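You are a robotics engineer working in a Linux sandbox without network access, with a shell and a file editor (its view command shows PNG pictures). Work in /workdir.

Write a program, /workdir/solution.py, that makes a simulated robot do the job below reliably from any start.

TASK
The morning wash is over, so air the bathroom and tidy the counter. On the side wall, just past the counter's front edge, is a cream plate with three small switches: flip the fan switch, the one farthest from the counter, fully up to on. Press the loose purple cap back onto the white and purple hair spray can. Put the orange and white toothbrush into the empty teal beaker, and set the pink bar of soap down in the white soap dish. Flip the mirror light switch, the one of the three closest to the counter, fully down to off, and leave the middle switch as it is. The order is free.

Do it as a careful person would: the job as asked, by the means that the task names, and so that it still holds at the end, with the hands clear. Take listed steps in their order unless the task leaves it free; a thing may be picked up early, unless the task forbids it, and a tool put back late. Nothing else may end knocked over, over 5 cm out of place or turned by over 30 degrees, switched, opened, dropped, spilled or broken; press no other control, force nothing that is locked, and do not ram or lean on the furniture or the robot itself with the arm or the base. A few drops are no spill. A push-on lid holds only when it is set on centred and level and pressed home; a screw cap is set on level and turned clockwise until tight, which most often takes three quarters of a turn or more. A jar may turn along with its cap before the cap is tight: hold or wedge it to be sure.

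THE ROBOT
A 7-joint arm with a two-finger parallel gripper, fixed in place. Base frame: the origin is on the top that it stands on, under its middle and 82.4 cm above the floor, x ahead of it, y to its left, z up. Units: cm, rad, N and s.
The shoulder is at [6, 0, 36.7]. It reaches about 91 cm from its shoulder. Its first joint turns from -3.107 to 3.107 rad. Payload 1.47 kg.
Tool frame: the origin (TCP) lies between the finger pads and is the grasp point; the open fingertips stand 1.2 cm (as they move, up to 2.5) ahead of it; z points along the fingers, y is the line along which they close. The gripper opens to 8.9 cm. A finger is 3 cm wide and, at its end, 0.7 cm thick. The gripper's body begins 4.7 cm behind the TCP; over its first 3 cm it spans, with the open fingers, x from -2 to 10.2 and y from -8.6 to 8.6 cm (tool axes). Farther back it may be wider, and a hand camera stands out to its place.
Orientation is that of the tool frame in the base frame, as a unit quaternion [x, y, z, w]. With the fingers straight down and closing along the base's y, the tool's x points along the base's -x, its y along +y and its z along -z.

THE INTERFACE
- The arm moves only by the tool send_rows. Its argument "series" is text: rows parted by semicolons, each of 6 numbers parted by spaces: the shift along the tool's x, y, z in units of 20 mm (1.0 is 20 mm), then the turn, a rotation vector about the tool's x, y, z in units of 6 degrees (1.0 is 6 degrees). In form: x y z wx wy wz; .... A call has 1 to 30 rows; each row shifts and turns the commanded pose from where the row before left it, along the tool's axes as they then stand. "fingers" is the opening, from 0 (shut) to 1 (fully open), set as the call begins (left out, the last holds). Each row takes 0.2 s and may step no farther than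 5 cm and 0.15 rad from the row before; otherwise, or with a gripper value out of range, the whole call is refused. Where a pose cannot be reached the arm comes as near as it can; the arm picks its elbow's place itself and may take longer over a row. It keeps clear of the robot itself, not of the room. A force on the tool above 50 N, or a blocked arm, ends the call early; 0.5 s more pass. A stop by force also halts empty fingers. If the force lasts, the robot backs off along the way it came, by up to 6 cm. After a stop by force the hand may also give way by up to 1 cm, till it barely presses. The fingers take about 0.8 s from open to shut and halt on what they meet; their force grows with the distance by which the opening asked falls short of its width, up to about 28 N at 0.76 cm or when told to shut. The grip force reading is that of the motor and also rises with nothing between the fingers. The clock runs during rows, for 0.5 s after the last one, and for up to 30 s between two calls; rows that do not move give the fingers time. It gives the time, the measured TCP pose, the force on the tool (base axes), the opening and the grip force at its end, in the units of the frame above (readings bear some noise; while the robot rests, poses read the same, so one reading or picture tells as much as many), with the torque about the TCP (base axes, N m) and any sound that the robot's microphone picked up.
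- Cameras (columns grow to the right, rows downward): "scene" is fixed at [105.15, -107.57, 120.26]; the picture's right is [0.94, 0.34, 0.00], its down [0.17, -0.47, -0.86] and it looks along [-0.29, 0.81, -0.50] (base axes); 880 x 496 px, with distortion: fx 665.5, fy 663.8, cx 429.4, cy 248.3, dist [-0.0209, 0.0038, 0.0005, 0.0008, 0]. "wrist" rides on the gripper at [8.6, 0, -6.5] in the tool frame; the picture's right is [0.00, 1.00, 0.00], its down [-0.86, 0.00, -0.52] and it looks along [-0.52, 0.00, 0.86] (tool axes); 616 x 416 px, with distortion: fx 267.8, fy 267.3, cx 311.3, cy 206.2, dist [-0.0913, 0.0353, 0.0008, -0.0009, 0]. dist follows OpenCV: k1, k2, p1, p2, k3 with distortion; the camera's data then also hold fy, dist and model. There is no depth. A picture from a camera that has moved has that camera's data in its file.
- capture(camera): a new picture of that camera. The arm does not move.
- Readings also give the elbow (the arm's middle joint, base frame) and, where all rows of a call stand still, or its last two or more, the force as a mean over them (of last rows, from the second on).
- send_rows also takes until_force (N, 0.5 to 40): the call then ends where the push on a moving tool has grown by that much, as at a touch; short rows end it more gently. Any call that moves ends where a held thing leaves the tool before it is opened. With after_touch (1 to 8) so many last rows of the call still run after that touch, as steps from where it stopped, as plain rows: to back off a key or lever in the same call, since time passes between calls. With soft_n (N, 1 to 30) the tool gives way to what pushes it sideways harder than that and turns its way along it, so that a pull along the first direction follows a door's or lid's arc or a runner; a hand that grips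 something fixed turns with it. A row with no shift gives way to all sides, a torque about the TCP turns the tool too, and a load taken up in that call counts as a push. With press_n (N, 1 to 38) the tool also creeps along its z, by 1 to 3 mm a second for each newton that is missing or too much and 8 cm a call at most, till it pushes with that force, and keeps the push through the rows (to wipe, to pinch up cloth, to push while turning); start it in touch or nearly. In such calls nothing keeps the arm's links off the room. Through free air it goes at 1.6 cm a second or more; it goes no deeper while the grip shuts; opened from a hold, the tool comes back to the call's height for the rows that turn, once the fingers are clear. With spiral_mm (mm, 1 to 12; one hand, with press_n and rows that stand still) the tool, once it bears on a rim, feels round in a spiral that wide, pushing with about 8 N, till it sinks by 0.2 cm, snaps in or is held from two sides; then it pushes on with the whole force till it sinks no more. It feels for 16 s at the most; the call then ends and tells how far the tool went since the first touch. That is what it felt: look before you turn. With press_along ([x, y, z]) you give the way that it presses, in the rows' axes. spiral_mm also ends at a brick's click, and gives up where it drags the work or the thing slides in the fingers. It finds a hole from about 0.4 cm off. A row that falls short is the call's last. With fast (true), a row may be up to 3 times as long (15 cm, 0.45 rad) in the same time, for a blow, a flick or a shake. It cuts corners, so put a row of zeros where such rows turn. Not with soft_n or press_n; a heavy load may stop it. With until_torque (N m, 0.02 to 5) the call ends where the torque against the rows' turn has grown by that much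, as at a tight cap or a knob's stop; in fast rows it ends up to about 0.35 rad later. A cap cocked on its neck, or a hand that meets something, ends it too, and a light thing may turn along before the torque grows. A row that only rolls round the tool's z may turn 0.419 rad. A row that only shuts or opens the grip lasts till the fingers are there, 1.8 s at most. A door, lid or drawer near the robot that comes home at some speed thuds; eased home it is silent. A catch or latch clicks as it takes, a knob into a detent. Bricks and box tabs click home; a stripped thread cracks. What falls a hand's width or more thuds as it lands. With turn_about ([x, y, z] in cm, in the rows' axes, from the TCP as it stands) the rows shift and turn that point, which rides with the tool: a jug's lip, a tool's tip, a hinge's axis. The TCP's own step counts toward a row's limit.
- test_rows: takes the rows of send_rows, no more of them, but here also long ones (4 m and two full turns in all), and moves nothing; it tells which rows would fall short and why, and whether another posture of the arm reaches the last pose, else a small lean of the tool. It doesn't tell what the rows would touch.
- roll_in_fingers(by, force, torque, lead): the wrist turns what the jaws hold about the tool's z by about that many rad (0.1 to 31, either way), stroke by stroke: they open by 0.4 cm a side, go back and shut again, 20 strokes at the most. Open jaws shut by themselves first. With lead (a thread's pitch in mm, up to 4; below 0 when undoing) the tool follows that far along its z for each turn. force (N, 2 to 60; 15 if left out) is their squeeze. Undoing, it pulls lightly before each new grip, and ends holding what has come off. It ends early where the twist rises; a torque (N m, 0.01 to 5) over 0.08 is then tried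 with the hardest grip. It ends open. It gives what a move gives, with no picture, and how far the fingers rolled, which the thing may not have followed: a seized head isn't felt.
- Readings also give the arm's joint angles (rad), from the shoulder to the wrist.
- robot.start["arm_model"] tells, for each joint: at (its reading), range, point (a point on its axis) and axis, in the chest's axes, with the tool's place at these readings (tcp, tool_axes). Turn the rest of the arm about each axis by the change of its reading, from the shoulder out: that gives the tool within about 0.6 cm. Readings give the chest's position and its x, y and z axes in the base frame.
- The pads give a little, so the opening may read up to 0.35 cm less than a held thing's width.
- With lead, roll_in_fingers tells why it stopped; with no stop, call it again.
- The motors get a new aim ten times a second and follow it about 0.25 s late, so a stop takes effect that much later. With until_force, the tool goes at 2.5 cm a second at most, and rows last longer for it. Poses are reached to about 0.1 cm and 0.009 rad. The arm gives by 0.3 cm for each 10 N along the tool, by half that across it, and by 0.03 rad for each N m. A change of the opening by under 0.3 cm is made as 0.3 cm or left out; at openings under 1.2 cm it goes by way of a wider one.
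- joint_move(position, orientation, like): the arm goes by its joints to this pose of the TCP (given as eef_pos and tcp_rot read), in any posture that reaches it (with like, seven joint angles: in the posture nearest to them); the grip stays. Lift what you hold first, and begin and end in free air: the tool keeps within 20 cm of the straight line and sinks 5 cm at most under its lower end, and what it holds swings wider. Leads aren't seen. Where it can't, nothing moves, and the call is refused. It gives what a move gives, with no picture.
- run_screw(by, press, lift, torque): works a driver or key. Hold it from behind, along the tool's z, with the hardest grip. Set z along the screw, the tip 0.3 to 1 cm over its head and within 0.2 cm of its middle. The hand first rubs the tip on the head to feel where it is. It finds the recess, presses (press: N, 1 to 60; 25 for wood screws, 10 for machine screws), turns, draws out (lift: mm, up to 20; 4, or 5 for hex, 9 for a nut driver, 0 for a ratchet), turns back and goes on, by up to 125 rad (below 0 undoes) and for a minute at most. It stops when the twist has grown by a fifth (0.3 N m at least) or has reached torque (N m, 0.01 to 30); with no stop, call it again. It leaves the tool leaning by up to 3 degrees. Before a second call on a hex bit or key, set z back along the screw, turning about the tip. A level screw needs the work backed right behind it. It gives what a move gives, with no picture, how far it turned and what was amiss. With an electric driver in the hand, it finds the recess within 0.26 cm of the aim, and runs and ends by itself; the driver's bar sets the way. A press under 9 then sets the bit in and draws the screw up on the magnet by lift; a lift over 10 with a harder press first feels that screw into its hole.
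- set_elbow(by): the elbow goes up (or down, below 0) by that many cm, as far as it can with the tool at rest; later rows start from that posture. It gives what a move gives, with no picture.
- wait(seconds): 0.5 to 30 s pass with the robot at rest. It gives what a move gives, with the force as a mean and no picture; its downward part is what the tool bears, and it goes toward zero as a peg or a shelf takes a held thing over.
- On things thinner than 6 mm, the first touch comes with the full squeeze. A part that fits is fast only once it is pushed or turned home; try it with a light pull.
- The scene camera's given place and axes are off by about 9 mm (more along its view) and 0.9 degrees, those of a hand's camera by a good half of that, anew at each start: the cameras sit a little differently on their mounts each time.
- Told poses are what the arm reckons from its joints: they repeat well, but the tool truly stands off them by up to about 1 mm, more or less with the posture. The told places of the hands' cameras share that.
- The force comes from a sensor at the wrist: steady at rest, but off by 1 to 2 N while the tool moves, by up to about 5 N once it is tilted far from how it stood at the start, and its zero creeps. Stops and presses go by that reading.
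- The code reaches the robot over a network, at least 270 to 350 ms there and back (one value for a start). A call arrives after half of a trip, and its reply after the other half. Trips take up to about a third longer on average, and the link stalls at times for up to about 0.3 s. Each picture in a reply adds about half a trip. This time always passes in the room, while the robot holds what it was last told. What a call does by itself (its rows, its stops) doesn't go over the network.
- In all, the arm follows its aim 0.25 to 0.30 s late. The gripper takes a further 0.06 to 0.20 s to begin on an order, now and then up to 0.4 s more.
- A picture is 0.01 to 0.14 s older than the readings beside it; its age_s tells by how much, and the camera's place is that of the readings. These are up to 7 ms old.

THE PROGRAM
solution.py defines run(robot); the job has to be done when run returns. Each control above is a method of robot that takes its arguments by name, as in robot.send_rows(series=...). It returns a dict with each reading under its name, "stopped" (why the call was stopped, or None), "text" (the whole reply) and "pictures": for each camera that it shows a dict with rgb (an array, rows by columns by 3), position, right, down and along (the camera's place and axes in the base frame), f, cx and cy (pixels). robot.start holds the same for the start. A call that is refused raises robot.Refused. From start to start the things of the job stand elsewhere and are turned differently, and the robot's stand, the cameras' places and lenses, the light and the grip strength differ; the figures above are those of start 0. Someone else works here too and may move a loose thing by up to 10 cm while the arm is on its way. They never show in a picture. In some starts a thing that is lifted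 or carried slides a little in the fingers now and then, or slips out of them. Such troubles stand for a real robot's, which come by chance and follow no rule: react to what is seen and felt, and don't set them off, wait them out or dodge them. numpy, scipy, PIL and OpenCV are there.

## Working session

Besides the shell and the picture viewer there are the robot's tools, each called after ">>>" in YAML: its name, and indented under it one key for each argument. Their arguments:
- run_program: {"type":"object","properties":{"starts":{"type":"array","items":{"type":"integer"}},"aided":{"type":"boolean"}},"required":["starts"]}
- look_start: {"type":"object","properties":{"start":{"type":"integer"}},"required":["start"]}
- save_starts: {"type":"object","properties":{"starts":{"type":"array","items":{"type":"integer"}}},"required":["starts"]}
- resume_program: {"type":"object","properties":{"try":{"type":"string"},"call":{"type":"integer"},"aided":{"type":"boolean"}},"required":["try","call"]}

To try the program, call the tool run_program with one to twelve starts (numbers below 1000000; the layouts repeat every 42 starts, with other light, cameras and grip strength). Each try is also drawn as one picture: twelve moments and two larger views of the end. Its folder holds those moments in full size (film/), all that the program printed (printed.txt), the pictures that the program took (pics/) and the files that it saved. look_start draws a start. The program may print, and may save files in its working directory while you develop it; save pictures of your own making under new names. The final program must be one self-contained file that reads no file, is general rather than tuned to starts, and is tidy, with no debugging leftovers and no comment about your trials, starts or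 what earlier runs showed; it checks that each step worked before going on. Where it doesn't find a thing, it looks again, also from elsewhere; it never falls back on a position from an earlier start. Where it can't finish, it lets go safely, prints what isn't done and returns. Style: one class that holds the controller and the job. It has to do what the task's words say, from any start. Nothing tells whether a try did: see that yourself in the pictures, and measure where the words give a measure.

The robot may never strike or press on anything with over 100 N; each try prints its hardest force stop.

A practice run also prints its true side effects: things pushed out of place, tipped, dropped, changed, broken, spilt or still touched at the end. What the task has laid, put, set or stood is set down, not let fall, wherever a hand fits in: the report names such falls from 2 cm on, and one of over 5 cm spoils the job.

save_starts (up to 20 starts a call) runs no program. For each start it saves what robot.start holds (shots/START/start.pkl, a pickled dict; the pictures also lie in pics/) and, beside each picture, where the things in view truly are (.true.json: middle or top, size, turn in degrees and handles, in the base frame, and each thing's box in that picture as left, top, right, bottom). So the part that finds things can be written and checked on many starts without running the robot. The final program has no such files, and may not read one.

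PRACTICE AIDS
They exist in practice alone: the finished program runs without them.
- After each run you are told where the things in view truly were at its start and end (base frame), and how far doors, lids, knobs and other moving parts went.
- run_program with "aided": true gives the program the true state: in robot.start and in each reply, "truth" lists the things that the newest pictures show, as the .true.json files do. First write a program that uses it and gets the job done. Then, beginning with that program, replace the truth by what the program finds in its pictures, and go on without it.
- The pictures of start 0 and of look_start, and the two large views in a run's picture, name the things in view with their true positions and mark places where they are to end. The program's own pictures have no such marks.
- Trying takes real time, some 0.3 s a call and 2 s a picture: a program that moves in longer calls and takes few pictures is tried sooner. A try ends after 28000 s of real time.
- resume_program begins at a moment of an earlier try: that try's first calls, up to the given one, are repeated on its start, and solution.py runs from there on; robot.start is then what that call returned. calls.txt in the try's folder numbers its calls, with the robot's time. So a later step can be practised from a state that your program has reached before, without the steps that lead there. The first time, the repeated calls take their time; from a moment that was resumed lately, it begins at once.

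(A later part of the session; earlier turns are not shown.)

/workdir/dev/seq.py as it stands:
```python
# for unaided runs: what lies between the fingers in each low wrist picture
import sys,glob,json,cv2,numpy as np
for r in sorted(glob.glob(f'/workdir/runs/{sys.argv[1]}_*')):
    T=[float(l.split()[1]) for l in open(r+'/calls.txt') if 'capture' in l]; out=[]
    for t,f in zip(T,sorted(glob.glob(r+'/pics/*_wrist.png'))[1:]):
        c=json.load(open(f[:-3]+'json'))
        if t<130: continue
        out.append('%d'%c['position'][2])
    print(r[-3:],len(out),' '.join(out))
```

```bash
cd /workdir && python3 dev/seq.py 072; cat runs/072_start255/printed.txt; cat dev/ush.py; sed -n 1,20p runs/072_start255/calls.txt
```

```text
246 34 39 23 13 8 24 14 9 33 31 21 16 31 21 33 33 33 33 33 33 33 33 23 18 33 30 30 33 28 18 13 43 36 25 33
247 34 39 24 14 9 25 15 10 33 32 22 17 32 22 33 33 33 33 33 33 33 33 23 17 32 30 30 33 31 22 16 32 24 13 33
248 26 39 23 13 8 33 26 16 11 27 17 12 33 31 21 16 31 29 29 33 31 21 15 29 22 11 33
249 26 39 25 15 10 33 23 13 8 24 14 9 33 30 20 15 30 28 28 33 28 17 13 26 19 8 33
250 44 39 25 15 10 33 23 13 8 24 14 9 33 32 22 17 32 22 33 33 33 33 33 33 33 33 23 18 33 31 31 33 31 22 16 33 33 33 31 21 16 29 22 10 33
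251 26 39 25 15 10 33 26 16 11 27 17 12 33 26 16 11 26 23 23 33 27 17 12 25 18 6 33
252 22 39 23 13 8 24 14 9 33 32 22 17 32 29 29 33 25 15 10 44 37 25 33
253 35 39 39 24 14 9 25 15 10 33 31 21 16 31 21 33 33 33 33 33 33 33 33 23 18 33 30 30 33 25 15 10 44 37 25 33
254 22 39 25 15 10 26 16 11 33 32 22 17 32 30 30 33 28 18 13 26 18 7 33
255 68 39 32 22 17 33 23 18 33 32 22 17 33 33 32 33 33 33 33 30 20 15 28 18 33 33 33 33 32 33 32 32 22 17 24 14 33 32 33 33 33 32 32 26 16 11 26 24 23 33 28 17 12 33 28 18 13 33 25 15 10 33 25 15 10 22 15 4 32
256 22 39 23 13 8 24 14 9 33 32 22 17 32 30 30 33 30 20 16 29 22 10 33
257 26 39 23 13 8 24 14 9 33 28 18 13 28 26 26 33 31 20 16 33 30 21 15 29 22 11 33
The job is done.
import sys,glob,cv2,numpy as np
r,t0,t1=sys.argv[1],float(sys.argv[2]),float(sys.argv[3]); k=int(sys.argv[4]) if len(sys.argv)>4 else 1
T=[float(l.split()[1]) for l in open(f'/workdir/runs/{r}/calls.txt') if 'capture' in l]
F=[(t,f) for t,f in zip(T,sorted(glob.glob(f'/workdir/runs/{r}/pics/*_wrist.png'))[1:]) if t0<=t<=t1][::k][:30]
ims=[]
for t,f in F:
    im=cv2.resize(cv2.imread(f),(246,166),interpolation=cv2.INTER_AREA); cv2.putText(im,f'{f[-13:-10]} {t:.0f}s',(3,14),0,.45,(0,255,255),1); ims.append(im)
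while len(ims)%6: ims.append(ims[0]*0)
cv2.imwrite('/workdir/view/a.png',np.vstack([np.hstack(ims[i:i+6]) for i in range(0,len(ims),6)]))
1 0.2 s capture
2 3.1 s joint_move
3 5.4 s joint_move
4 7.6 s joint_move
5 9.0 s wait
6 9.3 s capture
7 11.7 s joint_move
8 13.8 s joint_move
9 15.2 s wait
10 15.5 s capture
11 18.0 s joint_move
12 20.3 s joint_move
13 22.7 s joint_move
14 24.0 s wait
15 24.3 s capture
16 26.7 s joint_move
17 29.0 s joint_move
18 30.4 s wait
19 30.8 s capture
20 34.5 s joint_move
```

View /workdir/runs/072_start255/film.png

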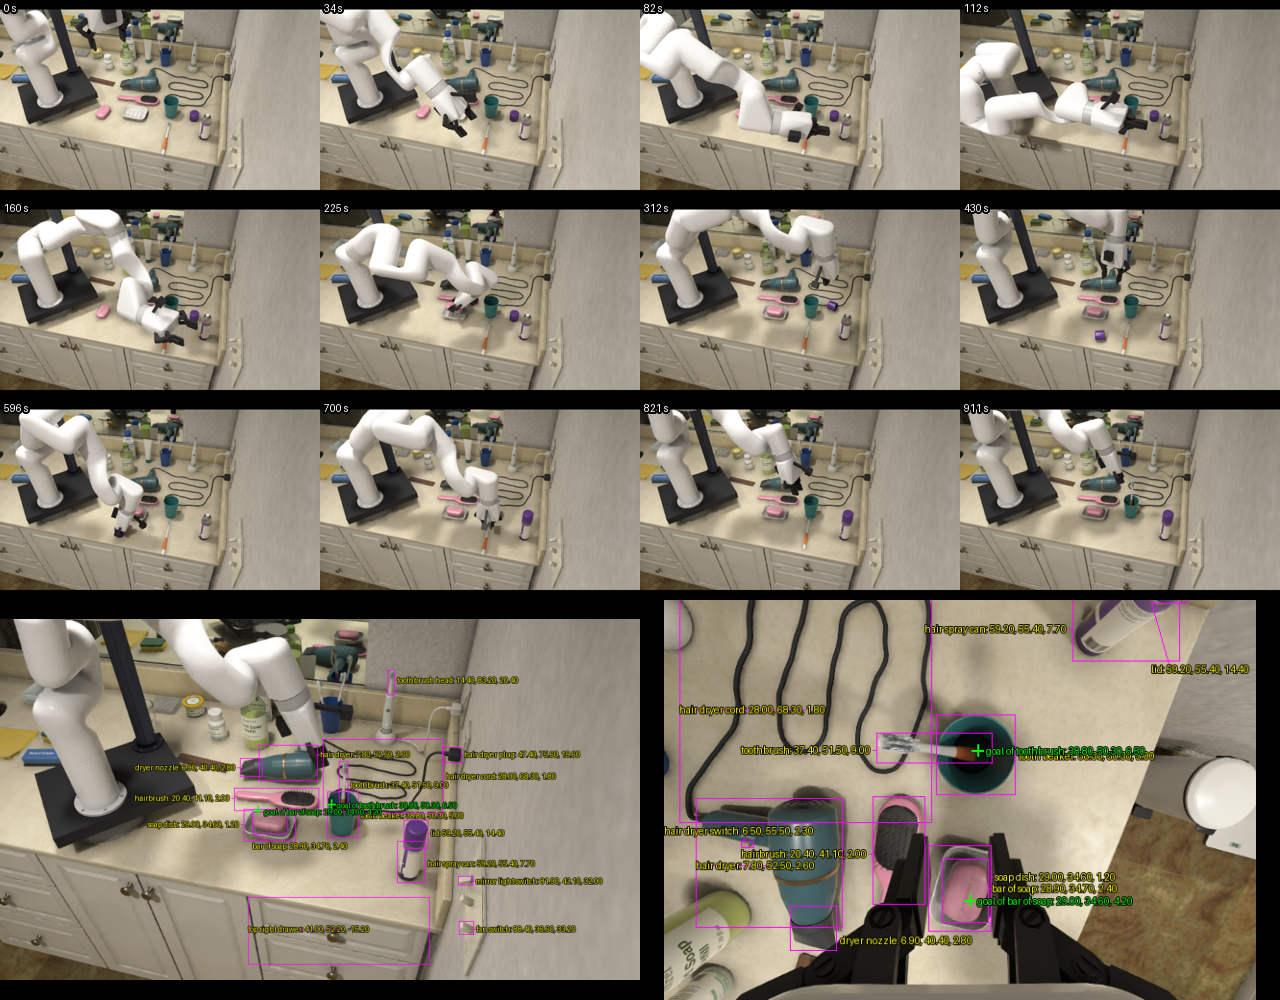

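```bash
cd /workdir && python3 dev/ush.py 072_start255 240 640 1 && awk '$2>240 && $2<470' runs/072_start255/calls.txt | awk '{printf "%s:%s:%s ", $1,$2,$4} END{print ""}'
```

```text
126:241.1:wait 127:243.2:send_rows 128:244.5:wait 129:246.8:wait 130:249.1:send_rows 131:250.5:wait 132:253.2:send_rows 133:254.5:wait 134:256.1:joint_move 135:257.4:joint_move 136:258.7:joint_move 137:260.2:joint_move 138:261.5:wait 139:261.9:capture 140:264.0:send_rows 141:265.4:wait 142:267.8:joint_move 143:269.1:wait 144:269.5:capture 145:275.1:send_rows 146:276.4:wait 147:276.8:capture 148:280.3:send_rows 149:281.6:wait 150:282.0:capture 151:284.6:send_rows 152:285.9:wait 153:287.4:send_rows 154:288.8:wait 155:290.8:send_rows 156:292.1:wait 157:294.1:send_rows 158:295.5:wait 159:297.0:send_rows 160:299.1:send_rows 161:300.5:wait 162:302.2:send_rows 163:303.5:wait 164:305.1:joint_move 165:306.4:wait 166:306.8:capture 167:309.5:joint_move 168:311.6:joint_move 169:313.0:wait 170:313.3:capture 171:315.7:joint_move 172:317.7:joint_move 173:319.0:wait 174:319.3:capture 175:321.5:joint_move 176:323.6:joint_move 177:324.9:wait 178:325.2:capture 179:326.6:joint_move 180:327.9:wait 181:328.2:capture 182:330.1:joint_move 183:331.5:wait 184:331.8:capture 185:333.8:joint_move 186:335.5:joint_move 187:336.8:wait 188:337.1:capture 189:341.8:send_rows 190:343.1:wait 191:345.5:joint_move 192:346.8:wait 193:347.1:capture 194:352.7:send_rows 195:354.0:wait 196:354.4:capture 197:357.9:send_rows 198:359.2:wait 199:359.5:capture 200:362.4:send_rows 201:363.7:wait 202:365.3:send_rows 203:366.7:wait 204:368.7:send_rows 205:370.0:wait 206:372.3:send_rows 207:373.7:wait 208:376.8:send_rows 209:378.1:wait 210:380.6:joint_move 211:381.9:wait 212:382.2:capture 213:387.8:send_rows 214:389.1:wait 215:389.5:capture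 216:393.1:send_rows 217:394.4:wait 218:396.3:send_rows 219:397.6:wait 220:401.1:send_rows 221:402.3:wait 222:403.8:send_rows 223:405.1:wait 224:407.2:send_rows 225:408.6:wait 226:411.5:send_rows 227:412.8:wait 228:415.2:joint_move 229:416.5:wait 230:416.9:capture 231:419.4:joint_move 232:421.2:joint_move 233:422.6:wait 234:422.9:capture 235:425.0:joint_move 236:426.3:wait 237:426.6:capture 238:428.7:joint_move 239:430.1:wait 240:430.4:capture 241:432.9:joint_move 242:434.1:wait 243:434.4:capture 244:437.0:joint_move 245:439.3:joint_move 246:441.6:joint_move 247:443.9:joint_move 248:445.2:wait 249:445.6:capture 250:447.5:joint_move 251:449.3:joint_move 252:450.6:wait 253:451.0:capture 254:455.2:send_rows 255:456.5:wait 256:458.2:joint_move 257:459.9:joint_move 258:461.8:joint_move 259:463.4:joint_move 260:464.8:wait 261:465.2:capture 
```

View /workdir/view/a.png

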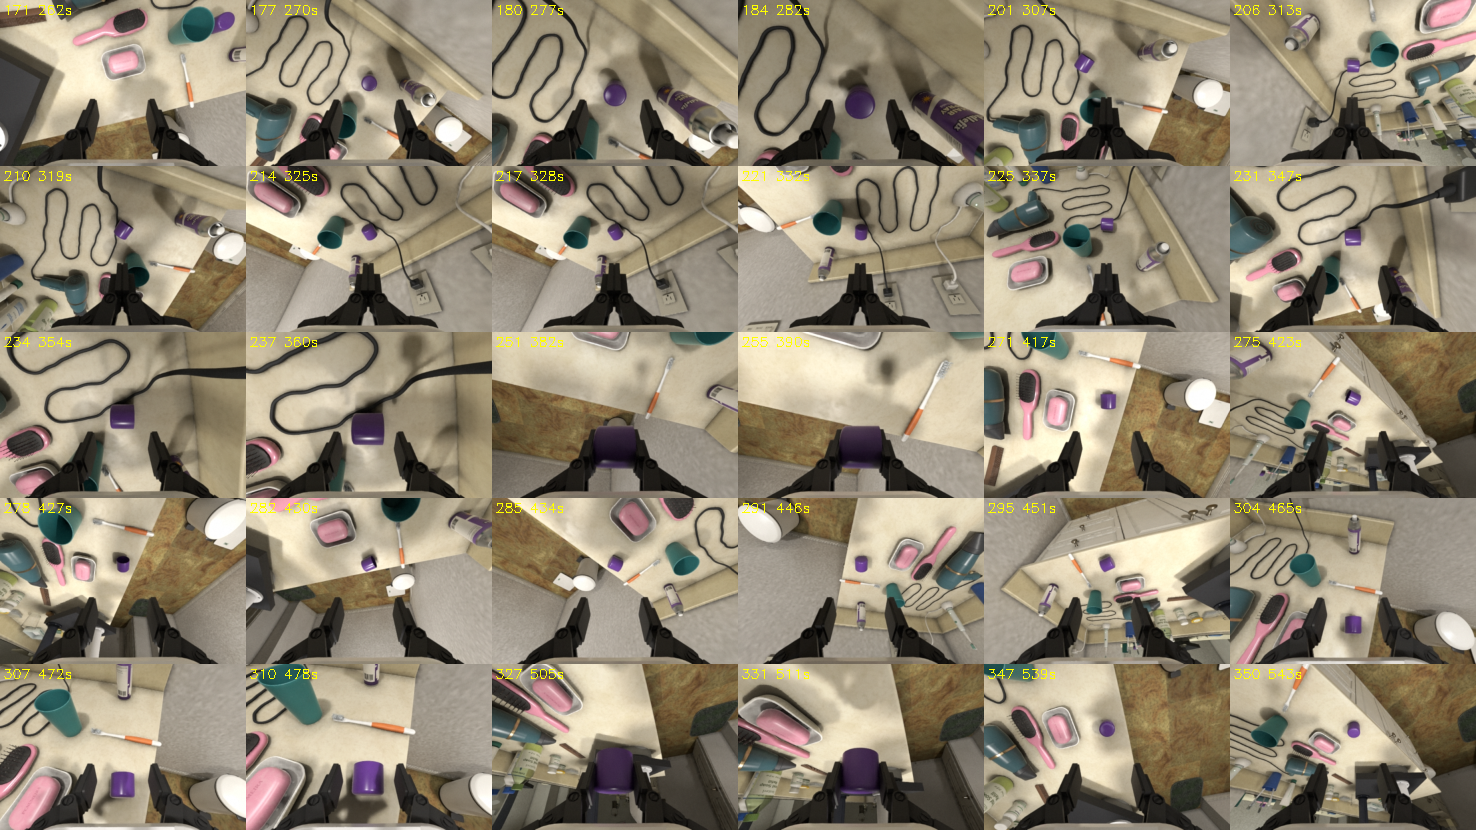

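```bash
cd /workdir && python3 dev/ush.py 072_start255 640 920 1 && cp view/a.png view/b.png && python3 dev/ush.py 072_start250 470 690 1
```

```text
(no output)
```

View /workdir/view/b.png

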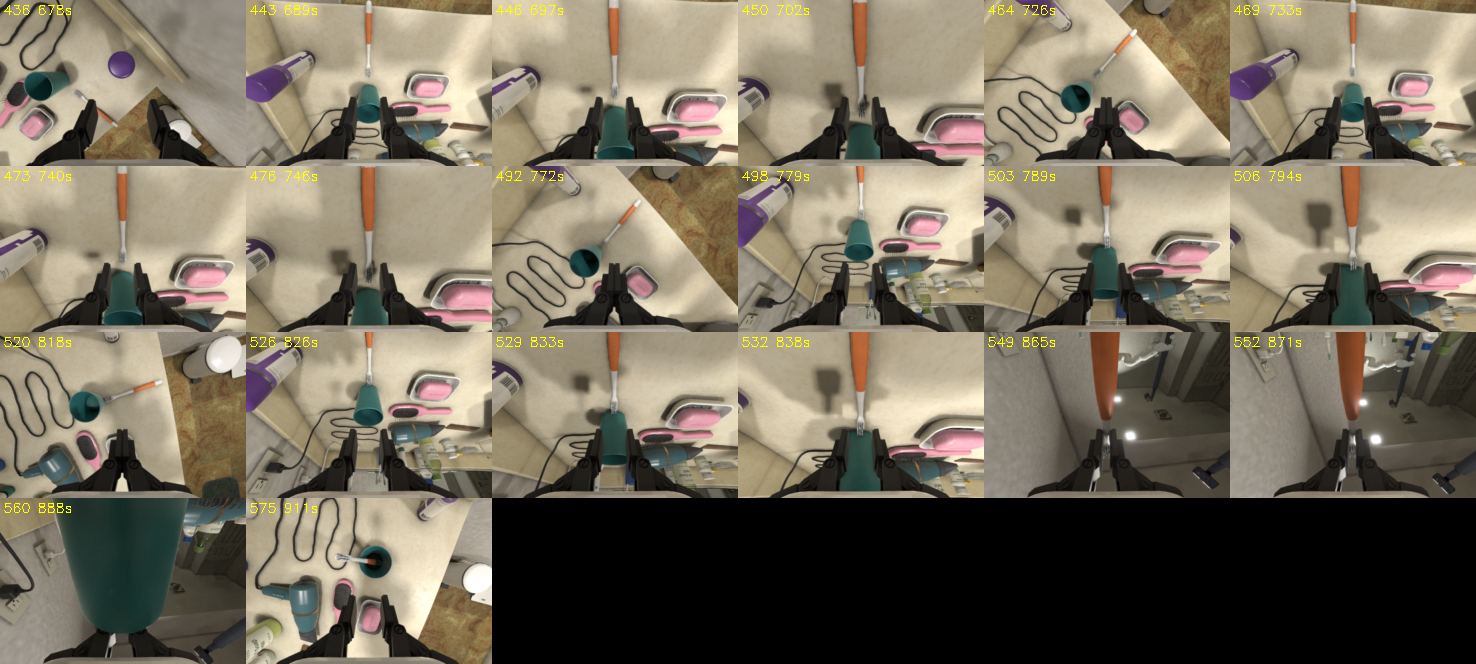

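View /workdir/view/a.png

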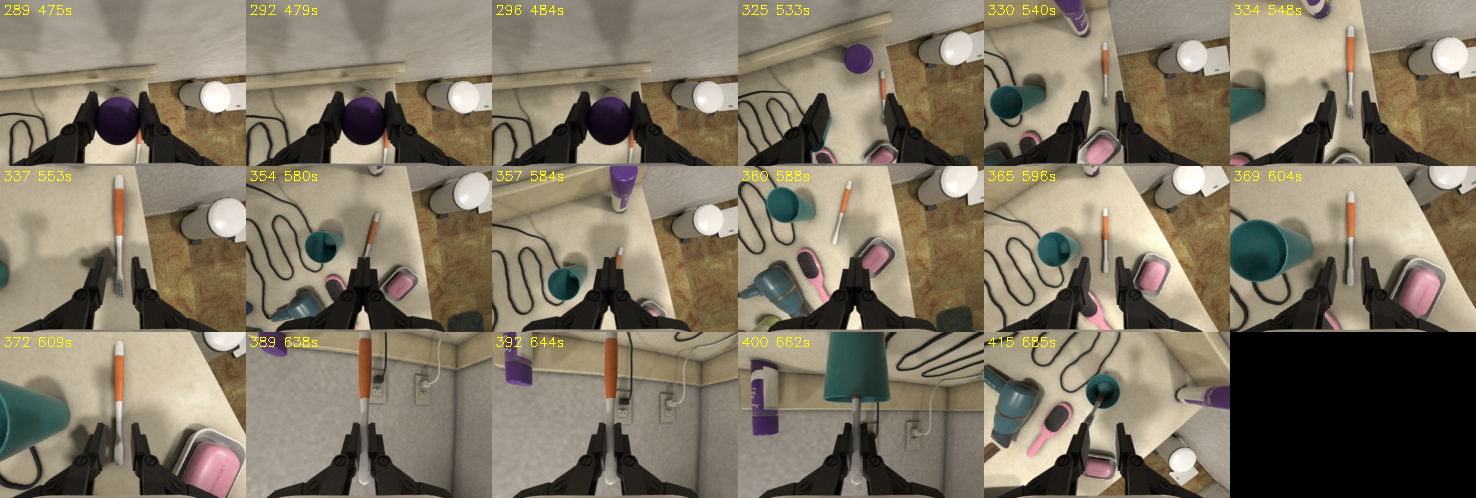

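```bash
cd /workdir && sed -n 640,1090p solution.py
```

```text
        The room under the stand's overhang counts as free only for what comes from the side.
        """
        found = [box_distance(points, *(PLATFORM if from_side else STAND)), post_distance(points, MAST, 5, 120),
                 post_distance(points, (0, 0), FOOT_RADIUS, 6), post_distance(points, SHOULDER, 7, 42)]
        if self.room is not None:
            in_room = (points - self.room[0]) @ self.room[1]
            found += [box_distance(in_room, *box) for box in KEEP_OUT]
        for name, (p, R) in things.items():
            length, width, height = SIZE[name]
            if name in ROUND and is_upright((p, R)):
                found.append(post_distance(points, p, width, p[2] + height))
            else:
                found.append(box_distance((points - p) @ R, (-length, -width, 0), (length, width, height)))
        return np.min(found, 0)

    def clearance(self, p, R, balls, things, floor=True, from_side=False):
        """For each pose, the room that balls riding on it have."""
        points = p[:, None] + balls[:, :3] @ R.transpose(0, 2, 1)
        room = self.distance(points, things, from_side)
        return ((np.minimum(room, points[..., 2]) if floor else room) - balls[:, 3]).min(1)

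    def arm_clearance(self, q, things):
        """For each posture, the room that wrist, forearm and elbow have."""
        elbow, wrist = arm_at(q)[2:]
        forearm = wrist[:, None] + np.linspace(0, 1, 6)[:, None] * (elbow - wrist)[:, None]
        return np.minimum(self.distance(forearm, things), forearm[..., 2]).min(1) - 5.5

    def effort(self, poses, gap, things, lift):
        """How hard it is to come straight down to each tool pose from lift above it; inf where it can't be done."""
        room = np.minimum(self.clearance(*poses, hand_balls(gap), things),
                          self.clearance(*poses, finger_balls(gap), things, floor=False))
        cost, ok = np.full(len(room), np.inf), room > 0.4
        if ok.any():
            p, R = picked(poses, ok)
            (low, strain), (high, strain_high) = postures(p, R), postures(p + lift * UP, R)
            room = np.min([room[ok], self.arm_clearance(low, things), self.arm_clearance(high, things)], 0)
            total = (np.maximum(strain, strain_high) + 2 * np.clip(abs(high - low).max(1) - 1.1, 0, 9)
                     + 1.5 * np.clip(2.2 - room, 0, 9) ** 2)
            for p0, R0 in self.balked:
                total += (np.linalg.norm((p - p0) * FLAT, axis=1) < 2.5) * np.where((R * R0).sum((1, 2)) > 2.9, 6, 3)
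            cost[ok] = np.where(room > 0.4, total, np.inf)
        return cost

    # ---- Seeing ----

    def view_of(self, picture, with_load=False):
        """The view in a picture just taken, with the hand struck out, and its load too unless that is wanted."""
        view = new_view(picture)
        view.pose, view.gains = compose(view.pose, self.mount_error), self.gains
        (p, R), balls = self.tool, np.vstack([finger_balls(self.gap), hand_balls(self.gap)])
        for pixel, depth, radius in zip(*project(view, p + balls[:, :3] @ R.T), balls[:, 3]):
            if depth > 3:
                cv2.circle(view.clear, np.int32(pixel).tolist(), int((radius + 0.45) * view.lens[0, 0] / depth), 0, -1)
        for points, _, _ in PARTS[self.held] if self.held and not with_load else ():
            p, R = compose(self.tool, self.grip)
            hull = cv2.convexHull(np.int32(project(view, p + points @ R.T)[0].clip(-3000, 3000)))
            cv2.polylines(cv2.fillConvexPoly(view.clear, hull, 0), [hull], True, 0, 24)
        return view

    def capture(self, with_load=False):
        return self.view_of(self.robot.capture(camera="wrist")["pictures"]["wrist"], with_load)

    def marks(self, name, pose, view, things=None):
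        """The marks on a thing's outlines, part by part; if things are given, only those that are in plain sight."""
        (p, R), found = pose, []
        for points, colour, count in PARTS[kind_of(name, pose)]:
            pixels, depth = project(view, p + points @ R.T)
            if depth.min() < 2:
                continue
            points, normals = outline(points, pixels, count)
            placed = p + points @ R.T
            shown = sample(view.clear, project(view, placed)[0]) > 0
            if things is not None and shown.any():
                rays = placed + np.linspace(0.02, 0.75, 32)[:, None, None] * (view.pose[0] - placed)
                shown &= self.distance(rays, things, from_side=True).min(0) > 0.15
            if shown.any():
                found.append((points[shown], normals[shown], colour))
        return found

    def rate(self, name, pose, views, things):
        """How well the visible marks bear a pose out, and how many whole outlines they amount to."""
        marks = [self.marks(name, pose, view, things) for view in views]
        count = sum(len(part[0]) for seen in marks for part in seen)
        score = sum(support(view, seen, stacked([pose]), 0.1)[0] for view, seen in zip(views, marks))
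        return score / max(count, 1) / WELL_SEEN[name], count / sum(part[2] for part in PARTS[name])

    def fit(self, name, pose, views, things, steps=(0.8, 0.4, 0.15, 0.05)):
        """Fit a thing to the views from a pose nearby. Gives the pose and its two ratings."""
        for step in steps:
            span = np.arange(-2, 3) * step
            x, y, w = grid(span, span, (0.0,) if name in ROUND and abs(pose[1][2, 2]) > 0.9 else span)
            z, yaw = (w, 0 * w) if name == "plate" else (0 * w, w / SIZE[name][0])
            poses = pose[0] + np.c_[x, y, z], spin(2, yaw) @ pose[1]
            score = sum(support(view, self.marks(name, pose, view, things), poses, 0.6 * step) for view in views)
            pose = picked(poses, (score - 0.01 * (x ** 2 + y ** 2 + w ** 2)).argmax())
        return pose, *self.rate(name, pose, views, things)

    def search(self, name, views, things, height=0.0, least=SEEN):
        """Look for a thing at a height all over the counter. Gives the pose that the views bear out best, or None."""
        (origin, axes), colour = self.room, PARTS[name][0][1]
        x, y = grid(np.arange(-6, 6.1), np.arange(-6, 6.1))
        rough = []
        for cell in zip(*grid(np.arange(-81, 0, 12), np.arange(COUNTER_EDGE + 6, 60, 12), [height])):
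            middle = origin + axes @ cell
            spots = middle + np.c_[x, y, 0 * x] @ axes.T
            spots = spots[self.distance(spots + UP, things) > min(SIZE[name][1], 2) - 1.5]
            useful = [view for view in views if len(spots) and (not colour or sample(
                tint(view, colour), project(view, spots + 0.6 * SIZE[name][2] * UP)[0]).max() > 0.5)]
            for p, R in stances(name, middle, not height) if useful else ():
                poses = spots + p - middle, np.tile(R, (len(spots), 1, 1))
                score = sum(support(view, self.marks(name, (p, R), view), poses, 0.5) for view in useful)
                rough.append((score.max(), picked(poses, score.argmax())))
        fits = [self.fit(name, pose, views, things) for _, pose in sorted(rough, key=lambda found: -found[0])[:10]]
        fits = [(quality * share / (share + 0.5), pose) for pose, quality, share in fits
                if quality > least and share > 0.75]
        return max(fits, key=lambda found: found[0])[1] if fits else None

    def filled_dish(self, views):
        """Look for the dish round the soap, which hides its floor. Gives the dish's pose, or None."""
        soap = self.search("soap", views, self.others("soap"), DISH_FLOOR, GLIMPSED)
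        if not soap:
            return None
        pose, quality, share = self.fit("dish", raised(soap, -DISH_FLOOR), views, {**self.things, "soap": soap})
        if quality < SEEN or share < 0.5:
            return None
        self.things["soap"] = soap
        return pose

    def recognise(self, name, views):
        """Find a thing in the views, in its home or on the counter. Tells whether it is there."""
        pose, home = None, self.things.get(HOME.get(name))
        self.things.pop(name, None)
        if name in ("cap", "can") and not self.held == "cap":
            on_can = self.search("cap", views, self.others("cap", "can"), CAP_SEAT)
            if on_can:
                self.things.update(cap=on_can, can=raised(on_can, -CAP_SEAT))
                return True
        elif name == "soap" and home:
            pose, quality, share = self.fit(name, raised(home, DISH_FLOOR), views, self.others("dish"))
            pose = pose if quality > GLIMPSED and share > 0.6 else None
        elif name == "brush" and home:
            mouth = home[0] + lathe(*[(r, SIZE["beaker"][2]) for r in np.sqrt(np.arange(0.2, 10, 0.4))])
            if max(sample(tint(view, "orange") * view.clear, project(view, mouth)[0]).mean() for view in views) > 0.02:
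                pose = home[0] + SIZE["brush"][0] * UP, spin(1, -np.pi / 2)
        pose = pose or self.search(name, views, self.things)
        if not pose and name == "dish" and self.held != "soap":
            pose = self.filled_dish(views)
        if pose and name == "cap" and (name in self.last_seen or not is_upright(pose)):
            pose = self.examine_cap(middle_of(name, pose) * FLAT)
        if pose:
            self.things[name] = pose
        return name in self.things

    def forget(self, name, place):
        """A thing is no longer where it was known to be; it will be looked for around this place."""
        for gone in [name] + [inside for inside in self.stowed if HOME[inside] == name]:
            self.things.pop(gone, None)
            self.last_seen[gone] = place * FLAT

    def look(self):
        """Take a view, and bring what is known of the things near the hand up to date.

        The lower the camera, the nearer they have to be: seen at a flat angle, they can't be placed well.
        """
        view = self.capture()
        for name, known in self.others(*self.stowed).items():
            if np.linalg.norm(known[0] - view.pose[0]) < np.clip(2.5 * view.pose[0][2], 18, 42):
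                in_sight = self.rate(name, known, [view], self.others(name))[1]
                pose, quality, share = self.fit(name, known, [view], self.others(name))
                if quality > SEEN and share > 0.7:
                    self.things[name] = pose
                elif min(in_sight, share) > 0.35 and quality < GONE * 0.75 ** self.false_alarms[name]:
                    self.forget(name, known[0])
        return view

    def sag(self):
        """How far the held thing is seen to have slid down (below 0: up) in the fingers; 0 where that isn't clear."""
        view, sags = self.capture(with_load=True), np.r_[0, np.arange(0.6, 2.3, 0.1), -np.arange(0.5, 1.5, 0.1)]
        poses = [raised(compose(self.tool, self.grip), -sag) for sag in sags]
        quality = [self.rate(self.held, pose, [view], None)[0] for pose in poses]
        return sags[np.argmax(quality)] if max(quality) > quality[0] + 0.25 else 0.0

    def check_beaker(self, off):
        """Make sure that the held brush stands in the beaker.

        It must not have sunk to the counter's level, and the beaker's colour has to show between the fingers.
        """
        view, place = self.capture(), self.things["beaker"][0]
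        hull = cv2.convexHull(np.int32(project(view, place + PARTS["beaker"][0][0])[0].clip(-3000, 3000)))
        teal = tint(view, "teal") * cv2.fillConvexPoly(np.zeros_like(view.clear), hull, 1)
        middle = int(view.lens[0, 2])
        if (off < -BEAKER_FLOOR or teal[:, middle - 25:middle + 25].sum() < 200) and not self.false_alarms["beaker"]:
            self.forget("beaker", place)
            raise Setback("the beaker is no longer where it was")

    # ---- Going to look ----

    def views_from(self, origin, along, vantages):
        """Views from vantages, which are given in a level frame with this origin and heading."""
        views = []
        for *place, yaw, pitch in vantages:
            R = pointing(along + yaw, pitch + CAMERA_LEAN)
            with contextlib.suppress(Setback):
                self.travel((origin + spin(2, along) @ place - R @ CAMERA_PLACE, R))
                views.append(self.capture())
        return views

    def go_over(self, spot, side=UP):
        """Bring the camera to a clear view of a spot on the counter, as nearly from this side as it can."""
        yaw, slant = grid(np.arange(12) * np.pi / 6, np.linspace(-0.6, 0.6, 7))
        # A load hides the middle of the picture, so the spot is then kept nearer to the picture's top.
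        off_middle, lowest = (0.43, 40) if self.held else (0.2, 33)
        R, balls = pointing(yaw, slant - off_middle + CAMERA_LEAN), self.moving_balls()
        height = np.maximum(lowest, CRUISE + 1 - (R[:, 2] @ (balls[:, :3] - CAMERA_PLACE).T - balls[:, 3]).min(1))
        sight = height[:, None] * (UP - np.tan(slant)[:, None] * spin(2, yaw)[:, :, 0])
        p = spot * FLAT + sight - R @ CAMERA_PLACE
        tall = {name: pose for name, pose in self.things.items() if np.linalg.norm((pose[0] - spot) * FLAT) > 3}
        leeway = self.distance(spot * FLAT + np.linspace(0.15, 0.8, 10)[:, None, None] * sight, tall).min(0)
        cost = (self.effort((p, R), self.gap, self.things, 0) - 10 * unit(sight) @ side
                + 0.6 * np.clip(4 - leeway, 0, 9) + 0.3 * abs(postures(p, R)[0] - self.joints).max(1))
        self.travel(picked((p, R), cost.argmin()))

    def examine_cap(self, spot):
        """Look from all sides at a cap that may have fallen. Gives its pose, told by its dark open end, or None."""
        views = []
        for side in spin(2, np.arange(6) * np.pi / 3)[:, :, 0]:
            with contextlib.suppress(Setback):
                self.go_over(spot, side)
                views.append(self.capture())
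        fits = [self.fit("cap", pose, views, self.things) for pose in stances("cap", spot, True) if views]
        (p, R), quality, share = max(fits, key=lambda found: found[1], default=(NO_CHANGE, 0, 0))
        if quality < GONE or share < 0.75:
            return None
        middle, divide = middle_of("cap", (p, R)), -0.1 if is_upright((p, R)) else -0.7
        closed = sum(end * (end_shade(view, middle, end * R[:, 2]) - divide) for view in views for end in (1, -1)
                     if 0.3 < end * R[:, 2] @ unit(view.pose[0] - middle) < 0.93
                     and self.rate("cap", (p, R), [view], self.things)[1] > 0.75)
        return (p, R) if closed >= 0 else (2 * middle - p, R @ spin(1, np.pi))

    def find(self, name):
        """Look for a thing from above: first where it was last, then all along the counter. Tells if it is found."""
        origin, axes = self.room
        sweep = [origin + axes @ (x, y, 0) for y in (28, 46) for x in (-12, -32, -52)]
        missed = name not in self.things
        if not missed:
            self.last_seen[name] = self.things[name][0] * FLAT
        last = self.last_seen.get(name, sweep[0])
        for spot in [last, *sorted(sweep, key=lambda spot: np.linalg.norm(spot - last)), last]:
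            try:
                self.go_over(spot)
            except Setback:
                continue
            if self.recognise(name, [self.look()]):
                self.false_alarms[name] += missed and np.linalg.norm(self.things[name][0] - last) < 0.7
                return True
        return False

    def find_missing(self):
        """Look for every thing whose place isn't known, other than those already sought in vain."""
        for name in SIZE:
            if name not in {*self.things, *self.lost, self.held} and not self.find(name):
                self.lost.add(name)

    def find_room(self, views):
        """Place the room by the counter's front edge and the switch plate. Tells whether both are seen."""
        along, left, length = counter_edge(views)
        axes = spin(2, along)
        starts = [SHOULDER * FLAT + axes @ (ahead, left - COUNTER_EDGE, SWITCH_HEIGHT) for ahead in range(55, 105, 2)]
        fits = [self.fit("plate", (start, axes), views, None) for start in starts]
        (p, R), quality, share = max(fits, key=lambda found: found[1] * min(found[2], 1))
        if length > 18 and quality > SEEN and share > 0.7:
            self.room, self.switch_height = (p * FLAT, R), p[2]
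        return self.room is not None

    def survey(self):
        """Find the room and the things in it, and learn from the same views how the camera sits and sees."""
        self.mount_error = NO_CHANGE
        foot, views = SHOULDER * FLAT, [self.capture()]
        p, R = self.tool
        for roll in (np.pi, np.pi / 2, -np.pi / 2):
            if counter_edge(views)[2] < 18:
                views += self.views_from(p, heading(R) + roll, [(*abs(CAMERA_PLACE), 0, -CAMERA_LEAN)])
        along, _, length = counter_edge(views)
        if length < 18:
            raise Setback("the counter's edge is not to be seen")
        views = self.views_from(foot, along, NEAR_VIEWS)
        if len(views) < 2:
            raise Setback("the arm can't get to where it sees the counter")
        for vantage in ((50, -20, 45, -0.2, 1.1), (50, -5, 48, -0.6, 1.0)):
            if not self.find_room(views):
                views += self.views_from(foot, along, [vantage])
        if not self.find_room(views):
            raise Setback("the switch plate is not to be seen")
        toward_wall = self.room[1][:, 0]
        views += self.views_from(foot + toward_wall * ((self.room[0] - foot) @ toward_wall), along, FAR_VIEWS)
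        self.mount_error, self.gains = mount_error(views), white_balance(views)
        for view in views:
            view.pose, view.gains = compose(view.pose, self.mount_error), self.gains
        self.find_room(views)
        for name in SIZE:
            self.recognise(name, views)

    def lever_state(self, lever):
        """Look at the plate from close by, place it anew, and tell whether a lever is up (1) or down (-1)."""
        for aside, above in ((0.1, 7), (-0.15, 9), (0.25, 4)):
            plate = raised(self.room, self.switch_height)
            reach = np.linalg.norm((plate[0] - SHOULDER) * FLAT)
            vantage = min(reach - 24, 72), 0, self.switch_height + above, aside * lever, 1.2
            for view in self.views_from(SHOULDER * FLAT, bearing(plate[0]), [vantage]):
                (p, R), quality, share = self.fit("plate", plate, [view], None, (0.4, 0.3, 0.12, 0.04))
                up, down = (support(view, self.marks("lever", pose, view), stacked([pose]), 0.05)[0] / 20 for pose in
                            ((p + SWITCH_PITCH * lever * R[:, 1], R @ spin(1, way * LEVER_SWING)) for way in (1, -1)))
                if quality > SEEN and share > 0.6 and abs(up - down) > 0.15:
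                    self.room, self.switch_height = (p * FLAT, R), p[2]
                    return 1 if up > down else -1
        raise Setback("the lever can't be made out")

    # ---- Choosing grips and places ----

    @staticmethod
    def holds(name):
        """The tool poses, in the thing's frame, that grip it, and how much each is to be avoided."""
        if name == "cap":
            tilt, height = grid(np.radians(np.arange(-20, 61, 5)), (4.0, 4.7))
            return (np.outer(height, UP), pointing(0 * tilt, tilt)), 0.5 * tilt ** 2 + 0.6 * (height - 4.0)
        if name == "fallen cap":
            tilt = np.radians(np.arange(-180, 180, 10))
            R = np.vstack([pointing(0 * tilt, tilt), pointing(0, -np.pi / 2) @ spin(2, [np.pi / 2, -np.pi / 2])])
            return (np.outer(SIZE["cap"][2] / 2 - 0.9 * R[:, 2, 2], UP) - R[:, :, 2], R), np.zeros(len(R))
        if name == "beaker":
            tilt = np.radians(np.arange(-15, 61, 15))
            return (np.outer(9.3 + 0 * tilt, UP), pointing(0 * tilt, tilt)), 0.5 * tilt ** 2
        if name == "soap":
            along, side, tilt = grid((0.0,), (0.0,), np.radians(np.arange(-30, 49, 6)))
            lowest, gap, inset, avoid = 0.55 - 0.4 * abs(tilt), 5.5, 0.9, 1.5 * tilt ** 2
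        else:
            along, side, tilt = grid((-5, -2.5, 0, 3, 4, 5), (0, np.pi), np.radians((-30, -20, 0, 20, 30, 40, 50)))
            lowest, gap, inset, avoid = 0.0, 1.0, 0.5, 0.5 * tilt ** 2 + 0.3 * (along == 3)
        R = pointing(side, tilt)
        # The spot of the pads that is to meet the thing lies toward the corner that hangs lowest.
        spot = np.outer(np.clip(4 * tilt, -1, 1), [inset - 1.5, 0, 0]) + (fingertip(gap) - inset) * UP
        x = along - (R @ spot[..., None])[:, 0, 0]
        return (np.c_[x, 0 * x, lowest + fingertip(gap) * np.cos(tilt) + 1.5 * abs(np.sin(tilt))], R), avoid

    @staticmethod
    def alike(name, pose):
        """The poses that leave a thing looking as it does in this one."""
        yaw = np.arange(0, 2 * np.pi, np.pi / 18 if name in ROUND else 2 * np.pi if name == "brush" else np.pi)
        return np.tile(pose[0], (len(yaw), 1)), pose[1] @ spin(2, yaw)

    @staticmethod
    def nearest_alike(name, pose, wanted):
        """The pose that looks like this one and is turned most nearly as wanted."""
        R = pose[1].T @ wanted
        yaw = np.arctan2(R[1, 0] - R[0, 1], R[0, 0] + R[1, 1])
        yaw = yaw if name in ROUND else 0 if name == "brush" else np.pi * np.round(yaw / np.pi)
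        return pose[0], pose[1] @ spin(2, yaw)

    def homes(self, name, things):
        """The poses in which a thing is put away."""
        if name == "cap":
            return self.alike(name, raised(things["can"], CAP_SEAT))
        if name == "soap":
            return self.alike(name, raised(things["dish"], DISH_FLOOR))
        lean, yaw = grid((-0.2, 0.0, 0.2), np.arange(18) * np.pi / 9)
        R = spin(2, yaw) @ spin(1, lean - np.pi / 2)
        foot = things["beaker"][0] + BEAKER_FLOOR * UP - 4 * R[:, :, 0] * FLAT
        return foot + R @ [SIZE["brush"][0], 0, -0.5], R

    def handling(self, name, things, poses, holds, home=False):
        """How hard it is to take or leave a thing with each of the holds (rows) at each of the poses (columns)."""
        around = {other: pose for other, pose in things.items() if other != name}
        beside = {other: pose for other, pose in around.items() if not home or other != HOME[name]}
        h, i = grid(np.arange(len(holds[0])), np.arange(len(poses[0])))
        tools = compose(picked(poses, i), picked(holds, h))
        cost = self.effort(tools, (RELEASE_GAP if home else APPROACH_GAP)[name], around if name == "brush" else beside,
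                           CRUISE - CAP_SEAT * (home and name == "cap"))
        cost[abs(tools[1][:, 2, 1]) > 0.05] = np.inf
        return (cost + 0.5 * (1 + tools[1][:, 2, 2]) ** 2).reshape(len(holds[0]), -1)

    def homing(self, name, things):
        """For each hold, how hard it is to put the thing away with it."""
        holds, cost = self.holds(name)
        if name == "brush":
            cost = np.where(holds[0][:, 0] + 1.8 * holds[1][:, 0, 2] > 2.2, cost, np.inf)
        ok = np.isfinite(cost)
        cost[ok] += self.handling(name, things, self.homes(name, things), picked(holds, ok), True).min(1)
        return cost

    def picking(self, name, things):
        """For each hold, how hard it is to take the thing with it, and the thing's pose that goes with that."""
        starts = self.alike(name, things[name])
        cost = self.handling(name, things, starts, self.holds(kind_of(name, things[name]))[0])
        if self.clearance(*stacked([things[name]]), thing_balls(name), {}, floor=False)[0] < -0.2:
            cost += np.inf
        return cost.min(1), picked(starts, cost.argmin(1))

    def fits(self, name, poses, things):
        """The room that a thing has in each pose on the counter: from the others, and from the counter's edge."""
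        around = {other: pose for other, pose in things.items() if other != name}
        from_edge = (poses[0] - self.room[0]) @ self.room[1][:, 1] - COUNTER_EDGE
        return np.minimum(self.clearance(*poses, thing_balls(name), around, floor=False), from_edge - 3.5)

    def free_spots(self, name, any_way_up=False):
        """Poses in which a thing could be laid down, at the few most open spots of the counter."""
        x, y = grid(np.arange(-80, -5, 2.0), np.arange(COUNTER_EDGE + 6, 41, 2.0))
        p = self.room[0] + np.c_[x, y, 0 * x] @ self.room[1].T
        radius = np.linalg.norm((p - SHOULDER) * FLAT, axis=1)
        worth = (np.minimum(self.distance(p + UP, self.others(name)), 7) + np.minimum(y - COUNTER_EDGE, 12) / 2
                 + np.minimum(self.distance(p + 9 * UP, self.others(name)), 13) - abs(radius - 48) / 6)
        unseen = [(place, 20) for other, place in self.last_seen.items() if other not in (name, *self.things)]
        for place, berth in unseen + [(pose[0] * FLAT, 10) for pose in self.balked]:
            worth -= np.clip(berth - np.linalg.norm(p - place, axis=1), 0, None)
        spots = []
        for _ in range(3):
            spots.append(p[worth.argmax()])
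            worth[np.linalg.norm(p - spots[-1], axis=1) < 9] = -np.inf
        i, yaw, tip = grid(np.arange(3), np.arange(18) * np.pi / 9, np.arange(4 if any_way_up else 1))
        poses = resting(name, np.array(spots)[i], yaw, tip)
        room = self.fits(name, poses, self.things)
        if room.max() <= 1.2:
            raise Setback(f"there is no free spot for the {name}")
        return picked(poses, room > 1.2)

    def shifts(self, name):
        """The poses to which a thing can be shifted along the counter; one that is to stay keeps near its origin."""
        start = self.things[name]
        length, angle = grid((5, 8, 12, 17) if name in HOME else (NUDGE,), np.arange(32) * np.pi / 16)
        steps = length[:, None] * spin(2, angle)[:, :, 0]
        if name not in HOME:
            steps += self.origins.get(name, start[0]) - start[0]
        R = np.tile(start[1], (len(steps), 1, 1))
        room = np.min([self.fits(name, (start[0] + share * steps, R), self.things) for share in (0.35, 0.7, 1)], 0)
        ok = room > min(0.6, self.fits(name, stacked([start]), self.things)[0])
        return list(zip(start[0] + steps[ok], R[ok]))

    def pushing(self, name, goal):
        """How hard it is to bring a flat thing to the goal with the shut fingers, and their pose in its frame.

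        They go behind the slippery soap, and onto the floor of the dish.
        """
        start, inside = self.things[name], name == "dish"
        way = unit((goal[0] - start[0]) @ start[1])
        behind, yaw, tilt = grid((0.0, -1.2) if inside else np.arange(4.5, 11), np.arange(12) * np.pi / 6,
                                 (0, 0.35, 0.7, 0.95, -0.35, -0.7, -0.95))
        R = pointing(np.arctan2(way[1], way[0]) + yaw, tilt)
        p = -behind[:, None] * way - R[:, :, 2] * (fingertip(0) - 0.8)
        p[:, 2] = (DISH_FLOOR if inside else 0.4) + fingertip(0) * np.cos(tilt) + 1.5 * abs(np.sin(tilt))
        cost = 0.1 * abs(behind) + 0.5 * tilt ** 2 + (not inside) * (abs(np.sin(2 * yaw)) + 0.5 * np.cos(yaw) ** 2)
        cost += self.effort(compose(start, (p, R)), 0, self.others(name) if inside else self.things, CRUISE)
        cost += self.effort(compose(goal, (p + 2 * way * (not inside), R)), 0, self.others(name), CRUISE)
```

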